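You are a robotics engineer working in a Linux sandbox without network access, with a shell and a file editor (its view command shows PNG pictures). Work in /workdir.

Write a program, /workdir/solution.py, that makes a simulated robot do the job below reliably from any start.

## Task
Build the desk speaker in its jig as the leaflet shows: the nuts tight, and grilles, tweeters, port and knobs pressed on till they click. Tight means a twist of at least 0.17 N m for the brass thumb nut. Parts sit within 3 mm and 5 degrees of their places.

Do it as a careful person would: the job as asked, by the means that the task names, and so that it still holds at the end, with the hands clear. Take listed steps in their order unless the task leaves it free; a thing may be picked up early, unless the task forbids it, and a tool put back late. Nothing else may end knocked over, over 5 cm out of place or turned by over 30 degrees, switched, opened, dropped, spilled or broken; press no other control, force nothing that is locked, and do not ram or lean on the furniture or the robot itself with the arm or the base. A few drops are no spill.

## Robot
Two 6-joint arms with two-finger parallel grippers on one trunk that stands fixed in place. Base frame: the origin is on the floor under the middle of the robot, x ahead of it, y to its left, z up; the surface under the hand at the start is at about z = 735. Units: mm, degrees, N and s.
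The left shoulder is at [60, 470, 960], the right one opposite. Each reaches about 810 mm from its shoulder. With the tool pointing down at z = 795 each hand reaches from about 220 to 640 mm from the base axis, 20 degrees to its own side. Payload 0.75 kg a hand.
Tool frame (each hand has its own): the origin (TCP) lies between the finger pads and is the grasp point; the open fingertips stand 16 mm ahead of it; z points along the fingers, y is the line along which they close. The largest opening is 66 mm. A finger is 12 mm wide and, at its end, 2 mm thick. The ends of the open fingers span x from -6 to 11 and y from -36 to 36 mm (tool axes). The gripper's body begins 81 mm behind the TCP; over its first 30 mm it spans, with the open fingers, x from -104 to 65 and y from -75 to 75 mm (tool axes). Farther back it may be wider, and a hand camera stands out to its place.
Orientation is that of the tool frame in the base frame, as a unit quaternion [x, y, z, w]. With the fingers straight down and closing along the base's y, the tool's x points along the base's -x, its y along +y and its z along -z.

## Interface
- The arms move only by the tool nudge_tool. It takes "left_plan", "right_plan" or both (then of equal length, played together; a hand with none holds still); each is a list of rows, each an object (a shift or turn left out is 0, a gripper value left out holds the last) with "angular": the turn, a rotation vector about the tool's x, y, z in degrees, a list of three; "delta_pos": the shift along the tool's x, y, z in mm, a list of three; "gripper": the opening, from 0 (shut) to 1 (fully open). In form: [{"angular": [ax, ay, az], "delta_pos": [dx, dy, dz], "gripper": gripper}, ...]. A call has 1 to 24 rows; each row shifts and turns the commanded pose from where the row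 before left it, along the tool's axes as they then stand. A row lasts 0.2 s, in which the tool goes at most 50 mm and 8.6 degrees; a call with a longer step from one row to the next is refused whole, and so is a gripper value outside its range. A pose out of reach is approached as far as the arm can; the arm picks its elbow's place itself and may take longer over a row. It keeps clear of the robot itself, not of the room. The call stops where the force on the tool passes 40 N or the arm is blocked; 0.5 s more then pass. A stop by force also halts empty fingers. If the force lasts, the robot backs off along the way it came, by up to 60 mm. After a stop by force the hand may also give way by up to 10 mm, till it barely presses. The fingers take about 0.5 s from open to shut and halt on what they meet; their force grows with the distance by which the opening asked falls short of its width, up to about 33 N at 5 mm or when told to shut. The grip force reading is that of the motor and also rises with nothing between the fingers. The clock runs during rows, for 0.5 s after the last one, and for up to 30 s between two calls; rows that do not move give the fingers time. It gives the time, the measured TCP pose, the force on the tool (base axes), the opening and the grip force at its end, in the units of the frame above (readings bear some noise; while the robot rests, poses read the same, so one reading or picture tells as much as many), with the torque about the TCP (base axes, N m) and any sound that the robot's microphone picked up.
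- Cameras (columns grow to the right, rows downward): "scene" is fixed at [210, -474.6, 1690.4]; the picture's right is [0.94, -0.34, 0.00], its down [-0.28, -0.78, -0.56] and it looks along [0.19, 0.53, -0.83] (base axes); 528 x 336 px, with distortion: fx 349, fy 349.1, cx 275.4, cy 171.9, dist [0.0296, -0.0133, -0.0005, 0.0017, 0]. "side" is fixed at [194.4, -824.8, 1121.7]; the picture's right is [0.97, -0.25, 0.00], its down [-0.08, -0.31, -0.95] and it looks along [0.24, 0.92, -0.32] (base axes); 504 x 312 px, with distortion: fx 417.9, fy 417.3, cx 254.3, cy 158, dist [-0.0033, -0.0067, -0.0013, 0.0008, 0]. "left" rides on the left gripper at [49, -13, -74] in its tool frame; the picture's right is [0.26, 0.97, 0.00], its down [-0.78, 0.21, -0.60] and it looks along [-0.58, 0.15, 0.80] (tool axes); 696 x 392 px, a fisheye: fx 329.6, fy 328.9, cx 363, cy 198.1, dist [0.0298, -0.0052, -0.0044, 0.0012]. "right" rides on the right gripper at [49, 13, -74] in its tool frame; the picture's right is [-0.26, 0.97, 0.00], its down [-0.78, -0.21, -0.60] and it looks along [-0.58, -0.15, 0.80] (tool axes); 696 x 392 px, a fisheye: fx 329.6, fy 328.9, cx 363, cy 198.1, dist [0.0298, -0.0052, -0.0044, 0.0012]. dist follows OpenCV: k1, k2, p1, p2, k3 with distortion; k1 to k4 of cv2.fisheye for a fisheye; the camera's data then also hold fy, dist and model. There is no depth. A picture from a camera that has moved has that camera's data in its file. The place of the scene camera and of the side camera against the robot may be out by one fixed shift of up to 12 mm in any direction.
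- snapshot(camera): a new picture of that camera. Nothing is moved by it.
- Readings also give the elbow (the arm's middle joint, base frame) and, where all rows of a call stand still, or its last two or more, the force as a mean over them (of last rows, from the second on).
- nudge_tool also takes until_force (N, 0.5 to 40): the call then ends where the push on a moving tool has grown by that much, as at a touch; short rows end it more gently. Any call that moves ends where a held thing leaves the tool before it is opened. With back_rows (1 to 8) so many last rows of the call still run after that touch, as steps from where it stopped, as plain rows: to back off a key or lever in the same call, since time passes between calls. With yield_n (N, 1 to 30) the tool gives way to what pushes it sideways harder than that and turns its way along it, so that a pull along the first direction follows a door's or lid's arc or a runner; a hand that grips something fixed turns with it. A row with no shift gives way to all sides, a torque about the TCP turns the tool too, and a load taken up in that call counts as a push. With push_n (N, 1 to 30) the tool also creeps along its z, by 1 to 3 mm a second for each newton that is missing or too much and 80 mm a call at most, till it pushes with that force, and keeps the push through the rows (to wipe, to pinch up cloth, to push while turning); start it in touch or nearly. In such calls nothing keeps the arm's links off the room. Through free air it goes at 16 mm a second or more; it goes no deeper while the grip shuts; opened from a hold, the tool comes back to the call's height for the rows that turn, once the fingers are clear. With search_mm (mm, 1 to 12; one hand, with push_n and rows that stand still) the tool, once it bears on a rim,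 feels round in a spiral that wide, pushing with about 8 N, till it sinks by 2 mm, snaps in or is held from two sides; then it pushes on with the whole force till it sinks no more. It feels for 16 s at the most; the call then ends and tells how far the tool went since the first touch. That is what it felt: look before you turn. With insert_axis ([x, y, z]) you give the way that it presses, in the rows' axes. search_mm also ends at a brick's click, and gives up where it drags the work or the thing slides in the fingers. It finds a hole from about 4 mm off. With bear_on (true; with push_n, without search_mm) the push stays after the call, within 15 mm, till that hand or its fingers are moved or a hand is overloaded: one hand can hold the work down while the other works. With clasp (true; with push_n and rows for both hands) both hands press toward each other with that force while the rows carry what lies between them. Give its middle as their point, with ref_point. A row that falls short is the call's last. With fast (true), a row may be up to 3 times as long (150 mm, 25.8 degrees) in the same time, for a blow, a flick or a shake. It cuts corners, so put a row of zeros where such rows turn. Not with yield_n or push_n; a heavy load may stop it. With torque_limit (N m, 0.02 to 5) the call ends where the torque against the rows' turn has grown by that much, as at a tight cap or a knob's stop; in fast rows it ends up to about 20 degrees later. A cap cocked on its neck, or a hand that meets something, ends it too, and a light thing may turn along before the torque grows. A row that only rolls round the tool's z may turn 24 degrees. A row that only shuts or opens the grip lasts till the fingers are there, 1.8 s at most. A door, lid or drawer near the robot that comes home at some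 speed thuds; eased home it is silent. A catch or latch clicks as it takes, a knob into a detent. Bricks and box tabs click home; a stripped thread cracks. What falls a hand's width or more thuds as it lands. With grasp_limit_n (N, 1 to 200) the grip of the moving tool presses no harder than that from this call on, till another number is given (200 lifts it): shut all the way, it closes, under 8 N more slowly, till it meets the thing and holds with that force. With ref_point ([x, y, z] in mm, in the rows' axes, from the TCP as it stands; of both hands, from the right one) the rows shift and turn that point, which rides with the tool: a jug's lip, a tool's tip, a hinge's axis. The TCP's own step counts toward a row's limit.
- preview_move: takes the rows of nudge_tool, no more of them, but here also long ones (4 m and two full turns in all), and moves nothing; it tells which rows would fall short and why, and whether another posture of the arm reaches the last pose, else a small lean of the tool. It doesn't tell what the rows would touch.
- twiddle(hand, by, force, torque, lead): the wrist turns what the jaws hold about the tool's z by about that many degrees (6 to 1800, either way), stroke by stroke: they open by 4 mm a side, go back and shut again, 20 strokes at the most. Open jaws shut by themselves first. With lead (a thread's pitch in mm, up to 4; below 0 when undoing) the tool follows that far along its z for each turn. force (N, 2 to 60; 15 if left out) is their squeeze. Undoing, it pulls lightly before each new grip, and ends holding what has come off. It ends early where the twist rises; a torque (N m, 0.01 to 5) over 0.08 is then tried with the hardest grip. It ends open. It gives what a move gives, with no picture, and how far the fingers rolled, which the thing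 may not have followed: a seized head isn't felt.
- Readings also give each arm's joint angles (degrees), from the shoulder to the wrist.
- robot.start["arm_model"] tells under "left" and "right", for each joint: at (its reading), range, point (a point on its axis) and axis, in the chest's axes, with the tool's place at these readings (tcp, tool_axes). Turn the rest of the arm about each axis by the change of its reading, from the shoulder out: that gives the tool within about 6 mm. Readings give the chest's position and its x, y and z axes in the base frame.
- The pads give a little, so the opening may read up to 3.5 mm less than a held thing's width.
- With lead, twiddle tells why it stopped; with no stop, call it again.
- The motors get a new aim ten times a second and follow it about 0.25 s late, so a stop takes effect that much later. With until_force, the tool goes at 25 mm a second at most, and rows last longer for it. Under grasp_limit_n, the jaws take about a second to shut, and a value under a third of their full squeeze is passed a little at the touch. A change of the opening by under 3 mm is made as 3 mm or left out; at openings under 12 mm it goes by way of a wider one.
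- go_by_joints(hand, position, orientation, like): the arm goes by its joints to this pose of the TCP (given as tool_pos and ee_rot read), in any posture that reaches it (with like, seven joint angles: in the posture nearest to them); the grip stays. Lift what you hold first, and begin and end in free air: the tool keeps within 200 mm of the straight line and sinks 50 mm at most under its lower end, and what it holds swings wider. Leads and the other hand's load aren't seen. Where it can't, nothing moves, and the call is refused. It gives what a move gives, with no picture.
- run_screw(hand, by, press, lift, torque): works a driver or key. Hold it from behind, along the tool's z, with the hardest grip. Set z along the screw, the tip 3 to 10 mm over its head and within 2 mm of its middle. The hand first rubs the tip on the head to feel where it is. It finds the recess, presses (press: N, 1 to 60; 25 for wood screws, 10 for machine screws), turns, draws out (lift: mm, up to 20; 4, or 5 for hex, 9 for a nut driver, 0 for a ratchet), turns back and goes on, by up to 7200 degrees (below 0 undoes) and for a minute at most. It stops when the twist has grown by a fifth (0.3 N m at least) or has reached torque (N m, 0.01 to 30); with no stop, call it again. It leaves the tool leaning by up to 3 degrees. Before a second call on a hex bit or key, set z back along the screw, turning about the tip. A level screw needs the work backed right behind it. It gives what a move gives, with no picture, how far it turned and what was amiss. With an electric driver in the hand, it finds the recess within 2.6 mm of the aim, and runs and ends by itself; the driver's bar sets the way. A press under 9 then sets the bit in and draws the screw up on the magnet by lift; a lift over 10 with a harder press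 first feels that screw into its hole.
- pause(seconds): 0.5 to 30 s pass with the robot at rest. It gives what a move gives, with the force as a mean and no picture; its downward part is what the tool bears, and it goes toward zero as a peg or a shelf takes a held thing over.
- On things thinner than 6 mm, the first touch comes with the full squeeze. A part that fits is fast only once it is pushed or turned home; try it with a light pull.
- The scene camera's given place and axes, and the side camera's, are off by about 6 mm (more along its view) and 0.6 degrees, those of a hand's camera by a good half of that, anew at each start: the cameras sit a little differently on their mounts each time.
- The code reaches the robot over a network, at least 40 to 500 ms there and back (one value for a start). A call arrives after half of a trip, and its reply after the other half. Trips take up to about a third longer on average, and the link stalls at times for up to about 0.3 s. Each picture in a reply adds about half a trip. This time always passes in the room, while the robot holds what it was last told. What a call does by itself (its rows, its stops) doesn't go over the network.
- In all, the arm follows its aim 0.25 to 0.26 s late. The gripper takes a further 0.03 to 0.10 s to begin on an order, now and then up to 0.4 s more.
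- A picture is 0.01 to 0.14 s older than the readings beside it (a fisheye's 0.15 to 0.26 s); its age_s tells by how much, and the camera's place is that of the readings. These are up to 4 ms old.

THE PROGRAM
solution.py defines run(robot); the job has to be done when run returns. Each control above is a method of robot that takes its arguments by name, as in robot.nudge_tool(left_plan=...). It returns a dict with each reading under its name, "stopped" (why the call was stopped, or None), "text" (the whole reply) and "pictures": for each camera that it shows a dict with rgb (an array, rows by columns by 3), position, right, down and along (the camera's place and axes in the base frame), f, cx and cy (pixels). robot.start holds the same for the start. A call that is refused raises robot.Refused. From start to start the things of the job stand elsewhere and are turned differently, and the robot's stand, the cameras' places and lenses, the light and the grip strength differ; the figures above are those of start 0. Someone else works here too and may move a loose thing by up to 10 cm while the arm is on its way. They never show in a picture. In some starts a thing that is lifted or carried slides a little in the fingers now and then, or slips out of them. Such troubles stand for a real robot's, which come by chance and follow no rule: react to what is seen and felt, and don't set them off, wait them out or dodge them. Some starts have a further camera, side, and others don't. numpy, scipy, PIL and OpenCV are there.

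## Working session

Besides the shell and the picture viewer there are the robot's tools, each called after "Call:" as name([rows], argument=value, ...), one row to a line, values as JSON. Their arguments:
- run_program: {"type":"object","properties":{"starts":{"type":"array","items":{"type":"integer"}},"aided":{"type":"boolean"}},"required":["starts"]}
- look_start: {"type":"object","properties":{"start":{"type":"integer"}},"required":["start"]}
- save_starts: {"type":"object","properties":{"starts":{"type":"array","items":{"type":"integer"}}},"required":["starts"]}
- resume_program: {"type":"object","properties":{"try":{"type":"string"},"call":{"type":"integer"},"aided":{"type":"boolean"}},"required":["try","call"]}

Start 0 reads:
time: 0.0
left_tool_pos: [365.3, 201.6, 1014.1]
left_ee_rot: [0.001, 1.0, 0.005, -0.006]
left_force: [0.0, 0.5, 0.8]
left_torque: [-0.01, -0.04, 0.02]
left_width: 66.0
left_grip_force: 0.1
left_joint angles: [41.3, 10.1, 0.0, 85.8, 0.0, 85.0, 41.2]
left_elbow: [144.2, 396.1, 1245.1]
right_tool_pos: [343.1, -77.9, 986.6]
right_ee_rot: [-0.002, 1.0, -0.008, -0.004]
right_force: [-0.1, -0.2, 0.1]
right_torque: [0.01, -0.01, -0.01]
right_width: 66.0
right_grip_force: 0.0
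right_joint angles: [54.2, 26.6, 0.0, 66.4, -0.1, 88.1, 54.0]
right_elbow: [169.8, -318.2, 1202.1]
chest position: [0.0, -0.0, 960.1]
chest axes: [[1.0, 0.0, 0.0], [0.0, 1.0, 0.0], [0.0, 0.0, 1.0]]
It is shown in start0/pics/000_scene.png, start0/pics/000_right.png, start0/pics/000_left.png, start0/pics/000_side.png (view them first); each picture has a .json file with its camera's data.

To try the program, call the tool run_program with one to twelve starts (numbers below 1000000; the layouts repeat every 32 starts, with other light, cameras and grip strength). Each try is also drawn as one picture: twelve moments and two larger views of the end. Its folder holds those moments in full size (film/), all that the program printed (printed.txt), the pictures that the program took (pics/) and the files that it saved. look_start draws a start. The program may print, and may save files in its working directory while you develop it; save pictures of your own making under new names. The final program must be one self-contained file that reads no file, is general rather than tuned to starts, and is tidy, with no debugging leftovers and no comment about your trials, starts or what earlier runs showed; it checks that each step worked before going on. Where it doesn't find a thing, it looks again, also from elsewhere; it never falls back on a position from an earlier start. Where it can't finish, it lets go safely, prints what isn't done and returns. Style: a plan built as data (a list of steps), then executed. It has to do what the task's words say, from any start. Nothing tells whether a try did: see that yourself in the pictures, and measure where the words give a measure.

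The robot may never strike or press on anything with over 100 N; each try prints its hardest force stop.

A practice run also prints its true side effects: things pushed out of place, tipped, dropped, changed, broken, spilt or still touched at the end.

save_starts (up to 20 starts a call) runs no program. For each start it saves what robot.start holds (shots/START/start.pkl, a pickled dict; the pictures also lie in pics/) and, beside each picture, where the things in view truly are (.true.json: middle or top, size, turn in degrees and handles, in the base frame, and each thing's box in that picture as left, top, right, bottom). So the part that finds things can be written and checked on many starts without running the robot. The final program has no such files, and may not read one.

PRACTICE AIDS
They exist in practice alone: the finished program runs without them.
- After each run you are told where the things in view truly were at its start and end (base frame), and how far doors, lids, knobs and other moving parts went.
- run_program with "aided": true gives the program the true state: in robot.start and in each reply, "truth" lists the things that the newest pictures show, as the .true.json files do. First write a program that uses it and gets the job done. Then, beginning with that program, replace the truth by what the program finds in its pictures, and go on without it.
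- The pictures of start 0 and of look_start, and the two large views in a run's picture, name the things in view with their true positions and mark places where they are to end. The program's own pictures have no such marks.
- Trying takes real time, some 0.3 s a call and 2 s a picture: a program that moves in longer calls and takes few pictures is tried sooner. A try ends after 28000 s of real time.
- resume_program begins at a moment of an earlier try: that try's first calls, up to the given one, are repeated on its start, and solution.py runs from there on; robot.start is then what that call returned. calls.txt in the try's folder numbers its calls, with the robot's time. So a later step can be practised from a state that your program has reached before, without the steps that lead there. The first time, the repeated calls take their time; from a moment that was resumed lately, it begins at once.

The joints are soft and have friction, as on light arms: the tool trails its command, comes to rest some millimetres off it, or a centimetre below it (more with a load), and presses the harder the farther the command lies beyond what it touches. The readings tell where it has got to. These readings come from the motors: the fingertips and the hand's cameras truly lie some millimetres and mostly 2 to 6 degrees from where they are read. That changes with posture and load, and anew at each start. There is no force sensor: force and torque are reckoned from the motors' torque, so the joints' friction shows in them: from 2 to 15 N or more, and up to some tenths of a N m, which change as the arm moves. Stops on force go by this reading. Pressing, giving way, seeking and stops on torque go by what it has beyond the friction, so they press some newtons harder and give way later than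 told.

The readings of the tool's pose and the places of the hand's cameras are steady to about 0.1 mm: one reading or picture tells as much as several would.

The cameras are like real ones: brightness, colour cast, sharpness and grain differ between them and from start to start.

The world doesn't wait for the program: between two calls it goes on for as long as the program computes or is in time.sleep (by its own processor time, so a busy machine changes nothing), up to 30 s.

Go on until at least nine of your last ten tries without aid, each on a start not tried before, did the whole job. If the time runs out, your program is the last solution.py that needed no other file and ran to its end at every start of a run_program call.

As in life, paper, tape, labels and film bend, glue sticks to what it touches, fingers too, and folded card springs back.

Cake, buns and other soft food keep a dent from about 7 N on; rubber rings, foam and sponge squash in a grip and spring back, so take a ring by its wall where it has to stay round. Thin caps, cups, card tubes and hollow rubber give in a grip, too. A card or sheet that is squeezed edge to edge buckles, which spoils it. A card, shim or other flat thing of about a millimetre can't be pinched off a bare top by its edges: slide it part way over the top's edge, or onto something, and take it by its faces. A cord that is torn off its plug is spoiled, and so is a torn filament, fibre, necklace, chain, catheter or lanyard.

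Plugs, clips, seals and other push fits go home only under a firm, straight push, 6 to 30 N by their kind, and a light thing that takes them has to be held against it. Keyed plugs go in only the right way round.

```bash
cd /workdir && ls -laR . | head -100 && nproc && free -g && python3 -c "import numpy, scipy, cv2, PIL; print(numpy.__version__, scipy.__version__, cv2.__version__, PIL.__version__)"; python3 --version
```

```text
.:
total 16
drwxr-xr-x  4 agent agent 4096 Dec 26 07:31 .
drwxr-xr-x 22 root  root  4096 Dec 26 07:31 ..
drwxr-xr-x  2 agent agent 4096 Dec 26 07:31 pics
drwxr-xr-x  3 agent agent 4096 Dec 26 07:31 start0

./pics:
total 8
drwxr-xr-x 2 agent agent 4096 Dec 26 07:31 .
drwxr-xr-x 4 agent agent 4096 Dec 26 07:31 ..

./start0:
total 12
drwxr-xr-x 3 agent agent 4096 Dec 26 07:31 .
drwxr-xr-x 4 agent agent 4096 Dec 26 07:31 ..
drwxr-xr-x 2 agent agent 4096 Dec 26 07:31 pics

./start0/pics:
total 1348
drwxr-xr-x 2 agent agent   4096 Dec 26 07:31 .
drwxr-xr-x 3 agent agent   4096 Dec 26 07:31 ..
-rw-r--r-- 1 agent agent    273 Jan  1  1970 000_left.json
-rw-r--r-- 1 agent agent 399406 Jan  1  1970 000_left.png
-rw-r--r-- 1 agent agent    275 Jan  1  1970 000_right.json
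-rw-r--r-- 1 agent agent 387672 Jan  1  1970 000_right.png
-rw-r--r-- 1 agent agent    273 Jan  1  1970 000_scene.json
-rw-r--r-- 1 agent agent 308440 Jan  1  1970 000_scene.png
-rw-r--r-- 1 agent agent    275 Jan  1  1970 000_side.json
-rw-r--r-- 1 agent agent 251785 Jan  1  1970 000_side.png
2
               total        used        free      shared  buff/cache   available
Mem:               3           0           3           0           0           3
Swap:              0           0           0
2.3.5 1.16.1 4.12.0 12.3.0
Python 3.13.15
```

View /workdir/start0/pics/000_scene.png

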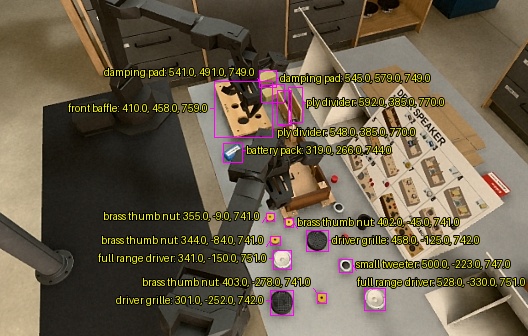

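View /workdir/start0/pics/000_right.png

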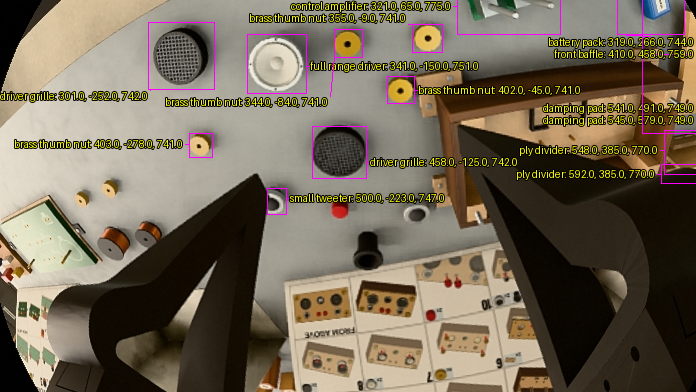

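View /workdir/start0/pics/000_left.png

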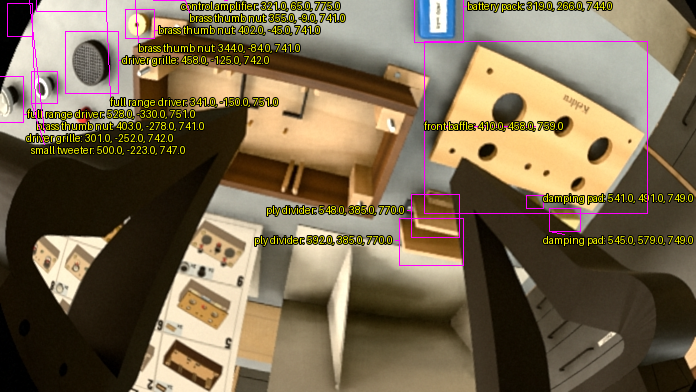

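View /workdir/start0/pics/000_side.png

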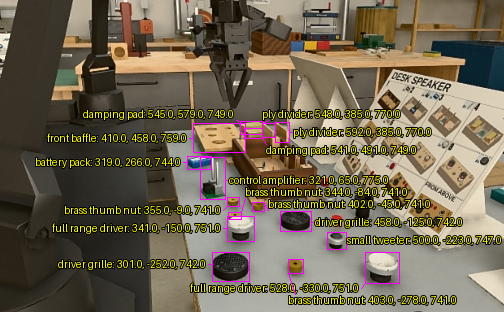

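Call:
save_starts(starts=[0,1,2,3,4,5,6,7,8,9,10,11,12,13,14,15])

```text
shots/0: start.pkl, pics/000_scene.true.json, pics/000_right.true.json, pics/000_left.true.json, pics/000_side.true.json
shots/1: start.pkl, pics/000_scene.true.json, pics/000_right.true.json, pics/000_left.true.json, pics/000_side.true.json
shots/2: start.pkl, pics/000_scene.true.json, pics/000_right.true.json, pics/000_left.true.json, pics/000_side.true.json
shots/3: start.pkl, pics/000_scene.true.json, pics/000_right.true.json, pics/000_left.true.json, pics/000_side.true.json
shots/4: start.pkl, pics/000_scene.true.json, pics/000_right.true.json, pics/000_left.true.json, pics/000_side.true.json
shots/5: start.pkl, pics/000_scene.true.json, pics/000_right.true.json, pics/000_left.true.json, pics/000_side.true.json
shots/6: start.pkl, pics/000_scene.true.json, pics/000_right.true.json, pics/000_left.true.json, pics/000_side.true.json
shots/7: start.pkl, pics/000_scene.true.json, pics/000_right.true.json, pics/000_left.true.json, pics/000_side.true.json
shots/8: start.pkl, pics/000_scene.true.json, pics/000_right.true.json, pics/000_left.true.json, pics/000_side.true.json
shots/9: start.pkl, pics/000_scene.true.json, pics/000_right.true.json, pics/000_left.true.json, pics/000_side.true.json
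shots/10: start.pkl, pics/000_scene.true.json, pics/000_right.true.json, pics/000_left.true.json, pics/000_side.true.json
shots/11: start.pkl, pics/000_scene.true.json, pics/000_right.true.json, pics/000_left.true.json, pics/000_side.true.json
shots/12: start.pkl, pics/000_scene.true.json, pics/000_right.true.json, pics/000_left.true.json, pics/000_side.true.json
shots/13: start.pkl, pics/000_scene.true.json, pics/000_right.true.json, pics/000_left.true.json, pics/000_side.true.json
shots/14: start.pkl, pics/000_scene.true.json, pics/000_right.true.json, pics/000_left.true.json, pics/000_side.true.json
shots/15: start.pkl, pics/000_scene.true.json, pics/000_right.true.json, pics/000_left.true.json, pics/000_side.true.json
```

```bash
cd /workdir && cat start0/pics/*.json; ls -R shots | head -40
```

```text
{"position": [318.5, 188.3, 1089.3], "right": [-0.2558, 0.9667, 0.0128], "down": [0.7831, 0.1994, 0.5891], "along": [0.5669, 0.1607, -0.8079], "f": 329.6, "cx": 363.0, "cy": 198.1, "fy": 328.9, "dist": [0.0298, -0.0052, -0.0044, 0.0012], "model": "fisheye", "age_s": 0.175}{"position": [294.8, -62.8, 1060.5], "right": [0.2508, 0.9679, -0.0176], "down": [0.7821, -0.1918, 0.5928], "along": [0.5704, -0.1625, -0.8051], "f": 329.6, "cx": 363.0, "cy": 198.1, "fy": 328.9, "dist": [0.0298, -0.0052, -0.0044, 0.0012], "model": "fisheye", "age_s": 0.189}{"position": [210.0, -474.6, 1690.4], "right": [0.94, -0.3411, 0.0], "down": [-0.2817, -0.7762, -0.564], "along": [0.1924, 0.5302, -0.8258], "f": 349.0, "cx": 275.4, "cy": 171.9, "fy": 349.1, "dist": [0.0296, -0.0133, -0.0005, 0.0017, 0], "model": "radial", "age_s": 0.098}{"position": [194.4, -824.8, 1121.7], "right": [0.9682, -0.25, 0.0], "down": [-0.0794, -0.3074, -0.9483], "along": [0.2371, 0.9181, -0.3175], "f": 417.9, "cx":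 254.3, "cy": 158.0, "fy": 417.3, "dist": [-0.0033, -0.0067, -0.0013, 0.0008, 0], "model": "radial", "age_s": 0.078}shots:
0
1
10
11
12
13
14
15
2
3
4
5
6
7
8
9

shots/0:
pics
start.pkl

shots/0/pics:
000_left.json
000_left.png
000_left.true.json
000_right.json
000_right.png
000_right.true.json
000_scene.json
000_scene.png
000_scene.true.json
000_side.json
000_side.png
000_side.true.json

shots/1:
pics
start.pkl
```

```bash
cd /workdir && cat shots/0/pics/000_scene.true.json; echo; cat shots/0/pics/000_left.true.json; echo; python3 -c "
import pickle
d=pickle.load(open('shots/0/start.pkl','rb'))
for k,v in d.items():
    if k=='pictures':
        for c,p in v.items(): print(c,{a:(b if a!='rgb' else b.shape) for a,b in p.items()})
    else: print(k,':',v)
"
```

```text
{"time_s": 0.0, "things": [{"name": "battery pack", "centre": [319.0, 266.0, 744.0], "size": [66.0, 37.0, 19.0], "yaw": 20.0, "tilt": 0, "foot_top_z": [735.0, 754.0], "box": [223, 143, 242, 162]}, {"name": "control amplifier", "centre": [321.0, 65.0, 775.0], "size": [56.0, 44.0, 81.0], "yaw": -80.0, "tilt": 0, "foot_top_z": [735.0, 816.0]}, {"name": "ply divider", "centre": [548.0, 385.0, 770.0], "size": [121.0, 6.0, 60.0], "yaw": -90.0, "tilt": 0, "foot_top_z": [740.0, 800.0], "box": [277, 90, 291, 124]}, {"name": "damping pad", "centre": [545.0, 579.0, 749.0], "size": [46.0, 78.0, 28.0], "yaw": 102.0, "tilt": 0, "foot_top_z": [735.0, 763.0], "box": [259, 70, 276, 87]}, {"name": "ply divider", "centre": [592.0, 385.0, 770.0], "size": [121.0, 6.0, 60.0], "yaw": -90.0, "tilt": 0, "foot_top_z": [740.0, 800.0], "box": [288, 87, 302, 122]}, {"name": "damping pad", "centre": [541.0, 491.0, 749.0], "size": [46.0, 78.0, 28.0], "yaw": -81.0, "tilt": 0, "foot_top_z": [735.0, 763.0], "box": [261, 84, 284, 102]}, {"name":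 "front baffle", "centre": [410.0, 458.0, 759.0], "size": [280.0, 140.0, 9.0], "yaw": -90.0, "tilt": 0, "foot_top_z": [755.0, 764.0], "box": [214, 81, 272, 137]}, {"name": "full range driver", "centre": [528.0, -330.0, 751.0], "size": [51.0, 51.0, 31.0], "yaw": -145.0, "tilt": 0, "foot_top_z": [735.0, 766.0], "box": [364, 288, 385, 310]}, {"name": "full range driver", "centre": [341.0, -150.0, 751.0], "size": [51.0, 51.0, 31.0], "yaw": -66.0, "tilt": 0, "foot_top_z": [735.0, 766.0], "box": [273, 250, 291, 269]}, {"name": "brass thumb nut", "centre": [355.0, -9.0, 741.0], "size": [25.0, 25.0, 13.0], "yaw": -10.0, "tilt": 0, "foot_top_z": [735.0, 748.0], "box": [266, 213, 274, 221]}, {"name": "brass thumb nut", "centre": [402.0, -45.0, 741.0], "size": [25.0, 25.0, 13.0], "yaw": -98.0, "tilt": 0, "foot_top_z": [735.0, 748.0], "box": [285, 218, 293, 227]}, {"name": "brass thumb nut", "centre": [403.0, -278.0, 741.0], "size": [25.0, 25.0, 13.0], "yaw": 38.0, "tilt": 0, "foot_top_z": [735.0, 748.0], "box": [317, 293, 326, 303]}, {"name": "brass thumb nut", "centre": [344.0, -84.0, 741.0], "size": [25.0, 25.0, 13.0], "yaw": -163.0, "tilt": 0, "foot_top_z": [735.0, 748.0], "box": [270, 236, 280, 245]}, {"name": "driver grille", "centre": [301.0, -252.0, 742.0], "size": [59.0, 59.0, 15.0], "yaw": -19.0, "tilt": 0, "foot_top_z": [735.0, 750.0], "box": [270, 290, 293, 315]}, {"name": "driver grille", "centre": [458.0, -125.0, 742.0], "size": [59.0, 59.0, 15.0], "yaw": 176.0, "tilt": 0, "foot_top_z": [735.0, 750.0], "box": [306, 230, 328, 251]}, {"name": "small tweeter", "centre": [500.0, -223.0, 747.0], "size": [33.0, 33.0, 25.0], "yaw": -67.0, "tilt": 0, "foot_top_z": [735.0, 760.0], "box": [339, 259, 352, 272]}]}
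{"time_s": 0.0, "things": [{"name": "battery pack", "centre": [319.0, 266.0, 744.0], "size": [66.0, 37.0, 19.0], "yaw": 20.0, "tilt": 0, "foot_top_z": [735.0, 754.0], "box": [414, -29, 463, 42]}, {"name": "control amplifier", "centre": [321.0, 65.0, 775.0], "size": [56.0, 44.0, 81.0], "yaw": -80.0, "tilt": 0, "foot_top_z": [735.0, 816.0], "box": [181, -69, 274, -6]}, {"name": "ply divider", "centre": [548.0, 385.0, 770.0], "size": [121.0, 6.0, 60.0], "yaw": -90.0, "tilt": 0, "foot_top_z": [740.0, 800.0], "box": [411, 194, 459, 237]}, {"name": "damping pad", "centre": [545.0, 579.0, 749.0], "size": [46.0, 78.0, 28.0], "yaw": 102.0, "tilt": 0, "foot_top_z": [735.0, 763.0], "box": [549, 208, 580, 231]}, {"name": "ply divider", "centre": [592.0, 385.0, 770.0], "size": [121.0, 6.0, 60.0], "yaw": -90.0, "tilt": 0, "foot_top_z": [740.0, 800.0], "box": [399, 218, 463, 265]}, {"name": "damping pad", "centre": [541.0, 491.0, 749.0], "size": [46.0, 78.0, 28.0], "yaw": -81.0, "tilt": 0, "foot_top_z": [735.0, 763.0], "box": [526, 195, 543, 208]}, {"name": "front baffle", "centre": [410.0, 458.0, 759.0], "size": [280.0, 140.0, 9.0], "yaw": -90.0, "tilt": 0, "foot_top_z": [755.0, 764.0], "box": [424, 41, 647, 213]}, {"name": "full range driver", "centre": [528.0, -330.0, 751.0], "size": [51.0, 51.0, 31.0], "yaw": -145.0, "tilt": 0, "foot_top_z": [735.0, 766.0], "box": [-12, 76, 23, 122]}, {"name": "full range driver", "centre": [341.0, -150.0, 751.0], "size": [51.0, 51.0, 31.0], "yaw": -66.0, "tilt": 0, "foot_top_z": [735.0, 766.0], "box": [36, -68, 106, 11]}, {"name": "brass thumb nut", "centre": [355.0, -9.0, 741.0], "size": [25.0, 25.0, 13.0], "yaw": -10.0, "tilt": 0, "foot_top_z": [735.0, 748.0], "box": [153, -31, 185, 0]}, {"name": "brass thumb nut", "centre": [402.0, -45.0, 741.0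], "size": [25.0, 25.0, 13.0], "yaw": -98.0, "tilt": 0, "foot_top_z": [735.0, 748.0], "box": [125, 9, 154, 38]}, {"name": "brass thumb nut", "centre": [403.0, -278.0, 741.0], "size": [25.0, 25.0, 13.0], "yaw": 38.0, "tilt": 0, "foot_top_z": [735.0, 748.0], "box": [7, 3, 32, 36]}, {"name": "brass thumb nut", "centre": [344.0, -84.0, 741.0], "size": [25.0, 25.0, 13.0], "yaw": -163.0, "tilt": 0, "foot_top_z": [735.0, 748.0], "box": [100, -45, 134, -10]}, {"name": "driver grille", "centre": [301.0, -252.0, 742.0], "size": [59.0, 59.0, 15.0], "yaw": -19.0, "tilt": 0, "foot_top_z": [735.0, 750.0], "box": [26, -80, 63, -26]}, {"name": "driver grille", "centre": [458.0, -125.0, 742.0], "size": [59.0, 59.0, 15.0], "yaw": 176.0, "tilt": 0, "foot_top_z": [735.0, 750.0], "box": [65, 31, 118, 93]}, {"name": "small tweeter", "centre": [500.0, -223.0, 747.0], "size": [33.0, 33.0, 25.0], "yaw": -67.0, "tilt": 0, "foot_top_z": [735.0, 760.0], "box": [31, 71, 57, 103]}]}
stopped : None
text : time: 0.0
left_tool_pos: [365.3, 201.6, 1014.1]
left_ee_rot: [0.001, 1.0, 0.005, -0.006]
left_force: [0.0, 0.5, 0.8]
left_torque: [-0.01, -0.04, 0.02]
left_width: 66.0
left_grip_force: 0.1
left_joint angles: [41.3, 10.1, 0.0, 85.8, 0.0, 85.0, 41.2]
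left_elbow: [144.2, 396.1, 1245.1]
right_tool_pos: [343.1, -77.9, 986.6]
right_ee_rot: [-0.002, 1.0, -0.008, -0.004]
right_force: [-0.1, -0.2, 0.1]
right_torque: [0.01, -0.01, -0.01]
right_width: 66.0
right_grip_force: 0.0
right_joint angles: [54.2, 26.6, 0.0, 66.4, -0.1, 88.1, 54.0]
right_elbow: [169.8, -318.2, 1202.1]
chest position: [0.0, -0.0, 960.1]
chest axes: [[1.0, 0.0, 0.0], [0.0, 1.0, 0.0], [0.0, 0.0, 1.0]]
time : 0.0
left_tool_pos : [365.3, 201.6, 1014.1]
left_ee_rot : [0.001, 1.0, 0.005, -0.006]
left_force : [0.0, 0.5, 0.8]
left_torque : [-0.01, -0.04, 0.02]
left_width : 66.0
left_grip_force : 0.1
left_joint angles : [41.3, 10.1, 0.0, 85.8, 0.0, 85.0, 41.2]
left_elbow : [144.2, 396.1, 1245.1]
right_tool_pos : [343.1, -77.9, 986.6]
right_ee_rot : [-0.002, 1.0, -0.008, -0.004]
right_force : [-0.1, -0.2, 0.1]
right_torque : [0.01, -0.01, -0.01]
right_width : 66.0
right_grip_force : 0.0
right_joint angles : [54.2, 26.6, 0.0, 66.4, -0.1, 88.1, 54.0]
right_elbow : [169.8, -318.2, 1202.1]
chest position : [0.0, -0.0, 960.1]
chest axes : [[1.0, 0.0, 0.0], [0.0, 1.0, 0.0], [0.0, 0.0, 1.0]]
scene {'position': array([ 210. , -474.6, 1690.4]), 'right': array([ 0.94  , -0.3411,  0.    ]), 'down': array([-0.2817, -0.7762, -0.564 ]), 'along': array([ 0.1924,  0.5302, -0.8258]), 'f': 349.0, 'cx': 275.4, 'cy': 171.9, 'fy': 349.1, 'dist': array([ 0.0296, -0.0133, -0.0005,  0.0017,  0.    ]), 'model': 'radial', 'age_s': 0.098, 'rgb': (336, 528, 3)}
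right {'position': array([ 294.8,  -62.8, 1060.5]), 'right': array([ 0.2508,  0.9679, -0.0176]), 'down': array([ 0.7821, -0.1918,  0.5928]), 'along': array([ 0.5704, -0.1625, -0.8051]), 'f': 329.6, 'cx': 363.0, 'cy': 198.1, 'fy': 328.9, 'dist': array([ 0.0298, -0.0052, -0.0044,  0.0012]), 'model': 'fisheye', 'age_s': 0.189, 'rgb': (392, 696, 3)}
left {'position': array([ 318.5,  188.3, 1089.3]), 'right': array([-0.2558,  0.9667,  0.0128]), 'down': array([0.7831, 0.1994, 0.5891]), 'along': array([ 0.5669,  0.1607, -0.8079]), 'f': 329.6, 'cx': 363.0, 'cy': 198.1, 'fy': 328.9, 'dist': array([ 0.0298, -0.0052, -0.0044,  0.0012]), 'model': 'fisheye', 'age_s': 0.175, 'rgb': (392, 696, 3)}
side {'position': array([ 194.4, -824.8, 1121.7]), 'right': array([ 0.9682, -0.25  ,  0.    ]), 'down': array([-0.0794, -0.3074, -0.9483]), 'along': array([ 0.2371,  0.9181, -0.3175]), 'f': 417.9, 'cx': 254.3, 'cy': 158.0, 'fy': 417.3, 'dist': array([-0.0033, -0.0067, -0.0013,  0.0008,  0.    ]), 'model': 'radial', 'age_s': 0.078, 'rgb': (312, 504, 3)}
arm_model : {'left': {'at': [41.31, 10.13, 0.0, 85.81, 0.01, 85.03, 41.16], 'range': [[-175.0, 175.0], [-104.0, 70.0], [0.0, 0.0], [2.0, 178.0], [-175.0, 175.0], [-105.0, 126.0], [-175.0, 175.0]], 'point': [[60.0, 470.0, -48.0], [60.0, 470.0, 0.0], [60.0, 470.0, 0.0], [143.6, 396.5, 284.9], [293.1, 265.1, 264.2], [367.8, 199.5, 253.8], [366.4, 200.6, 149.1]], 'axis': [[0.0, 0.0, -1.0], [0.6602, 0.7511, 0.0], [0.0, 0.0, 0.0], [0.6602, 0.7511, 0.0], [-0.7471, 0.6567, 0.1034], [0.6602, 0.7511, -0.0002], [0.0129, -0.011, 0.9999]], 'slides': [False, False, False, False, False, False, False], 'tcp': [365.3, 201.7, 54.1], 'tool_axes': [[-0.9999, 0.0017, 0.0121], [0.0019, 0.9999, 0.011], [-0.0121, 0.011, -0.9999]]}, 'right': {'at': [54.19, 26.59, 0.0,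 66.36, -0.07, 88.07, 53.96], 'range': [[-175.0, 175.0], [-104.0, 70.0], [0.0, 0.0], [2.0, 178.0], [-175.0, 175.0], [-105.0, 126.0], [-175.0, 175.0]], 'point': [[60.0, -470.0, -48.1], [60.0, -470.0, 0.0], [60.0, -470.0, 0.0], [169.7, -317.9, 241.6], [286.6, -155.9, 231.3], [345.0, -74.9, 226.2], [344.0, -76.5, 121.5]], 'axis': [[0.0, 0.0, 1.0], [-0.811, 0.585, 0.0], [0.0, 0.0, 0.0], [-0.811, 0.585, 0.0], [0.5843, 0.8099, -0.0514], [-0.811, 0.585, -0.0012], [-0.0095, -0.0151, -0.9998]], 'slides': [False, False, False, False, False, False, False], 'tcp': [343.2, -78.0, 26.5], 'tool_axes': [[-1.0, -0.0033, 0.0087], [-0.0034, 0.9999, -0.0151], [-0.0087, -0.0151, -0.9998]]}}
```

```bash
cd /workdir && mkdir -p tmp && python3 -c "
from PIL import Image
for c in ['scene','side','left','right']:
    im=Image.open(f'shots/0/pics/000_{c}.png'); s=3 if c in('scene','side') else 2
    im.resize((im.width*s,im.height*s),Image.LANCZOS).save(f'tmp/s0_{c}.png')
"
```

```text
(no output)
```

View /workdir/tmp/s0_scene.png

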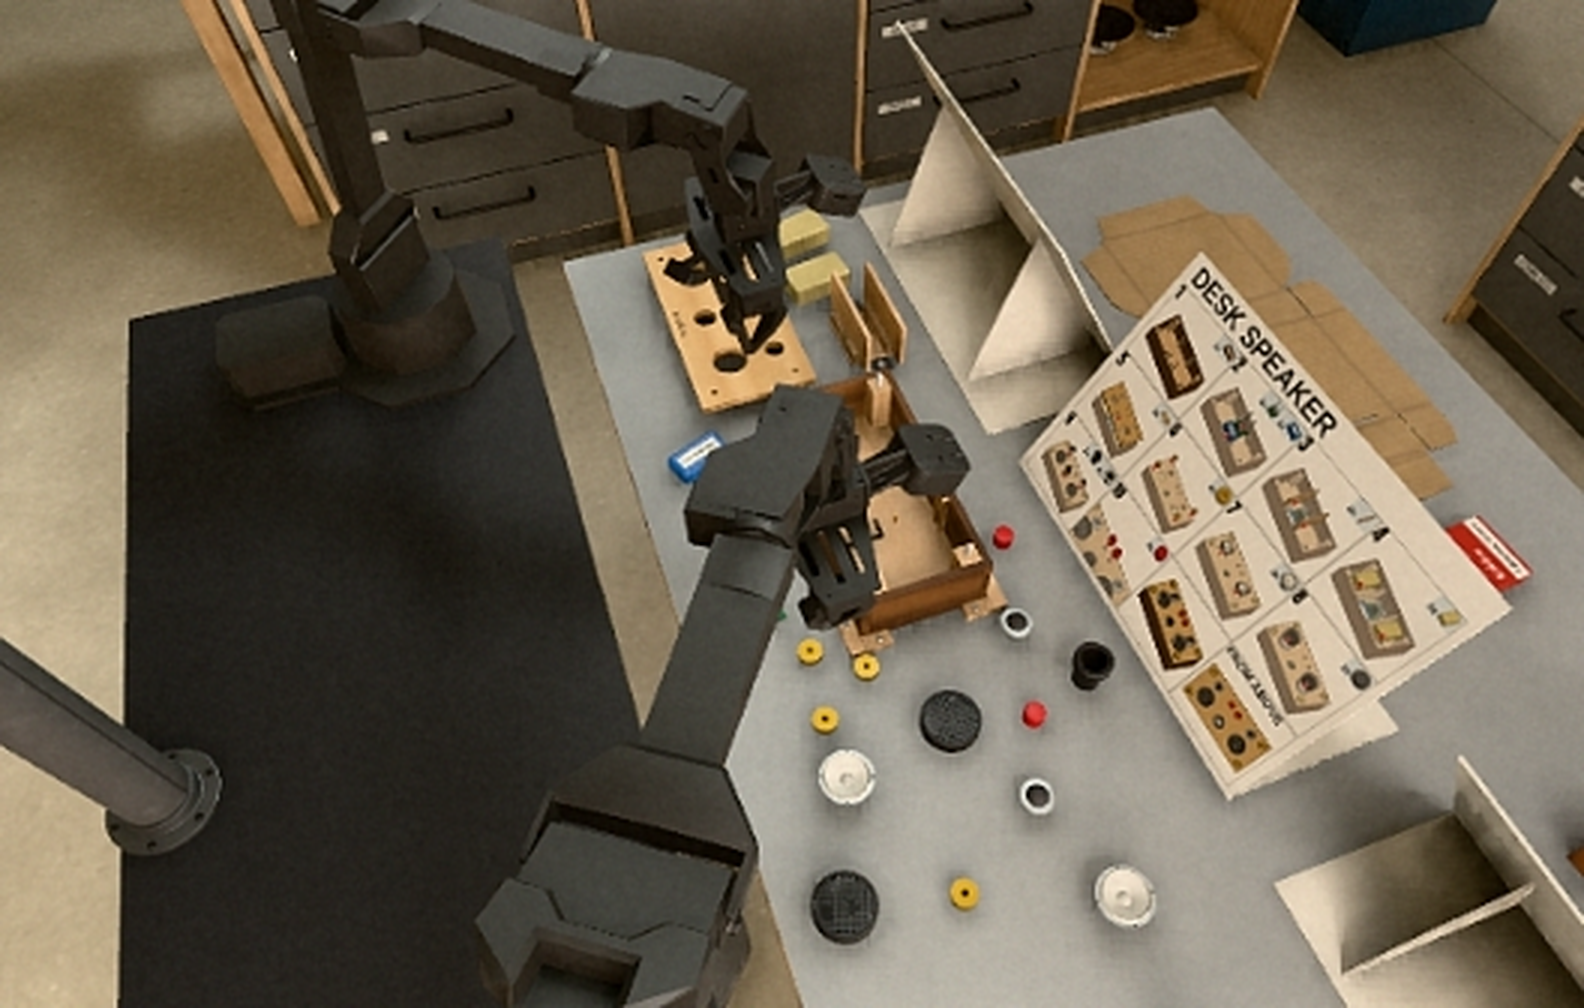

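View /workdir/tmp/s0_side.png

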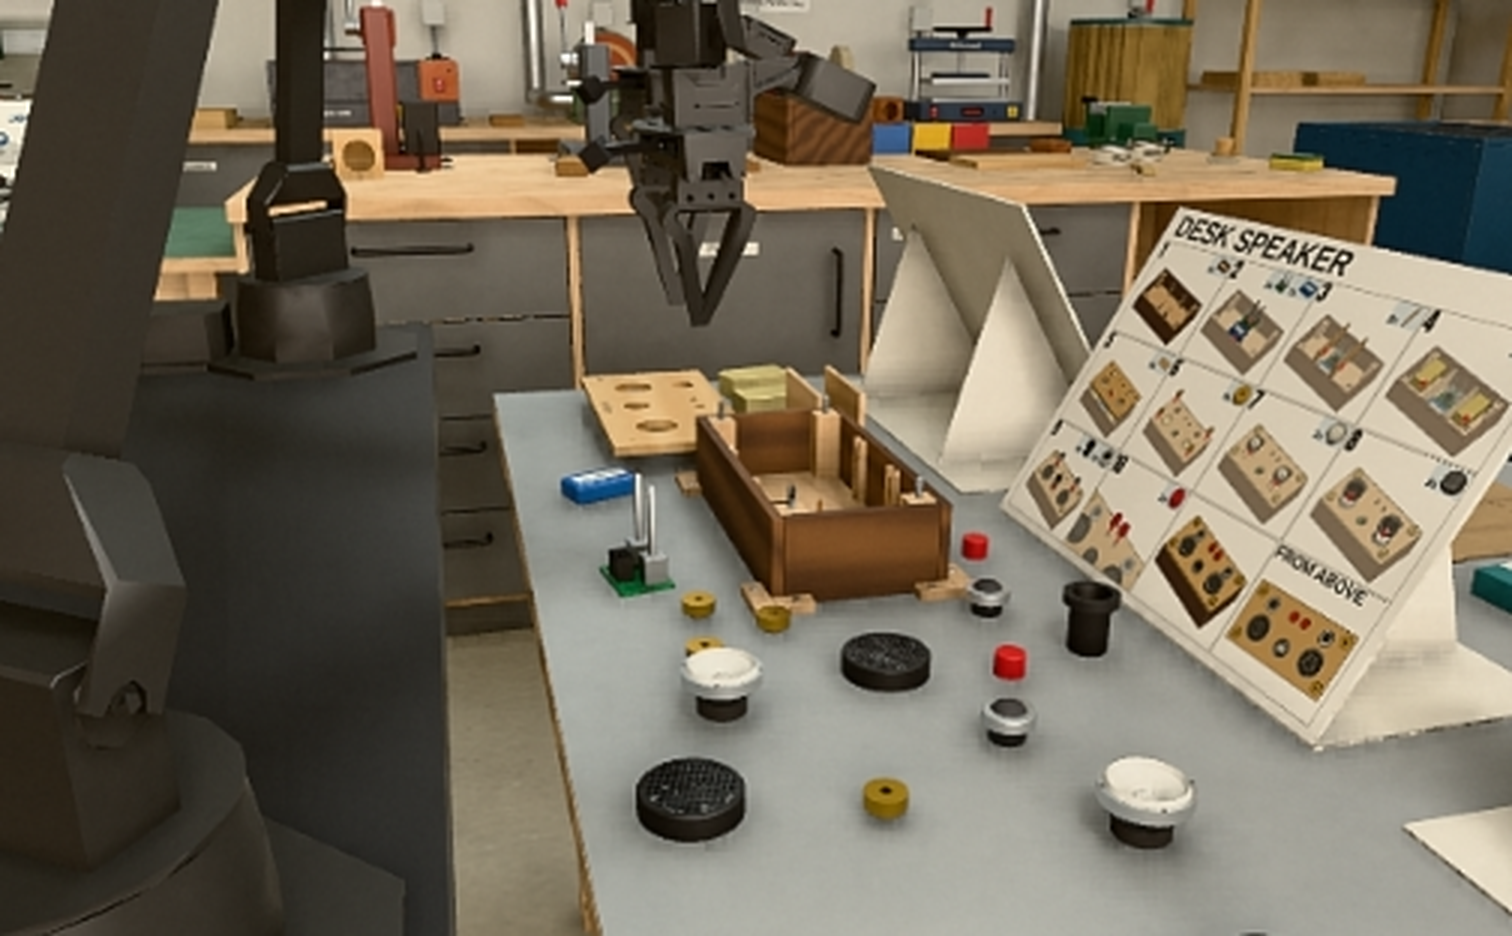

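View /workdir/tmp/s0_left.png

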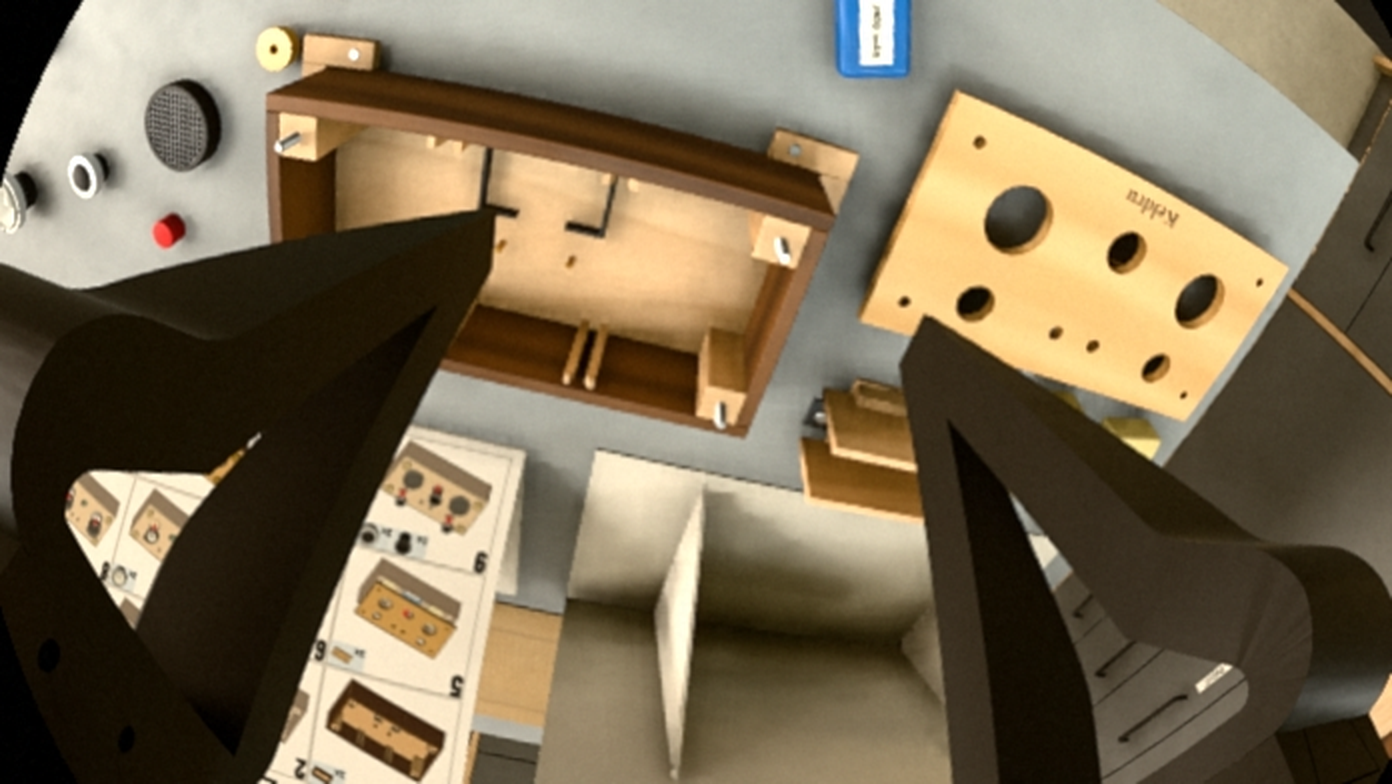

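View /workdir/tmp/s0_right.png

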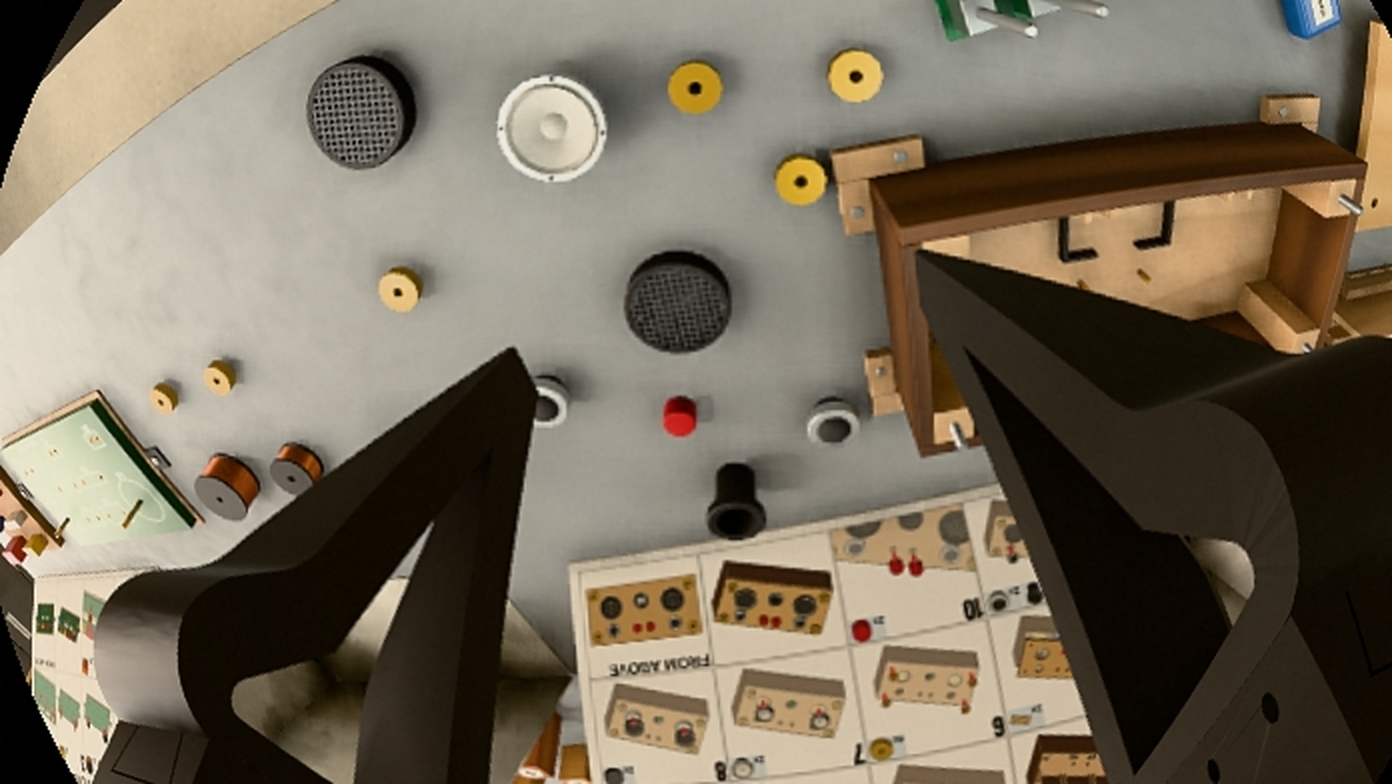

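Call:
save_starts(starts=[16,17,18,19,20,21,22,23,24,25,26,27,28,29,30,31])

```text
shots/16: start.pkl, pics/000_scene.true.json, pics/000_right.true.json, pics/000_left.true.json, pics/000_side.true.json
shots/17: start.pkl, pics/000_scene.true.json, pics/000_right.true.json, pics/000_left.true.json, pics/000_side.true.json
shots/18: start.pkl, pics/000_scene.true.json, pics/000_right.true.json, pics/000_left.true.json, pics/000_side.true.json
shots/19: start.pkl, pics/000_scene.true.json, pics/000_right.true.json, pics/000_left.true.json, pics/000_side.true.json
shots/20: start.pkl, pics/000_scene.true.json, pics/000_right.true.json, pics/000_left.true.json, pics/000_side.true.json
shots/21: start.pkl, pics/000_scene.true.json, pics/000_right.true.json, pics/000_left.true.json, pics/000_side.true.json
shots/22: start.pkl, pics/000_scene.true.json, pics/000_right.true.json, pics/000_left.true.json, pics/000_side.true.json
shots/23: start.pkl, pics/000_scene.true.json, pics/000_right.true.json, pics/000_left.true.json, pics/000_side.true.json
shots/24: start.pkl, pics/000_scene.true.json, pics/000_right.true.json, pics/000_left.true.json, pics/000_side.true.json
shots/25: start.pkl, pics/000_scene.true.json, pics/000_right.true.json, pics/000_left.true.json, pics/000_side.true.json
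shots/26: start.pkl, pics/000_scene.true.json, pics/000_right.true.json, pics/000_left.true.json, pics/000_side.true.json
shots/27: start.pkl, pics/000_scene.true.json, pics/000_right.true.json, pics/000_left.true.json, pics/000_side.true.json
shots/28: start.pkl, pics/000_scene.true.json, pics/000_right.true.json, pics/000_left.true.json, pics/000_side.true.json
shots/29: start.pkl, pics/000_scene.true.json, pics/000_right.true.json, pics/000_left.true.json, pics/000_side.true.json
shots/30: start.pkl, pics/000_scene.true.json, pics/000_right.true.json, pics/000_left.true.json, pics/000_side.true.json
shots/31: start.pkl, pics/000_scene.true.json, pics/000_right.true.json, pics/000_left.true.json, pics/000_side.true.json
```

```bash
cd /workdir && python3 -c "
from PIL import Image, ImageDraw
import os
for k in range(2):
    M=Image.new('RGB',(528*3,336*3))
    for i in range(8):
        s=k*8+i
        im=Image.open(f'shots/{s}/pics/000_scene.png').convert('RGB')
        ImageDraw.Draw(im).text((5,5),str(s)+(' side' if os.path.exists(f'shots/{s}/pics/000_side.png') else ''),fill=(255,0,0))
        M.paste(im,((i%3)*528,(i//3)*336))
    M.save(f'tmp/m{k}.png')
"
```

```text
(no output)
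```

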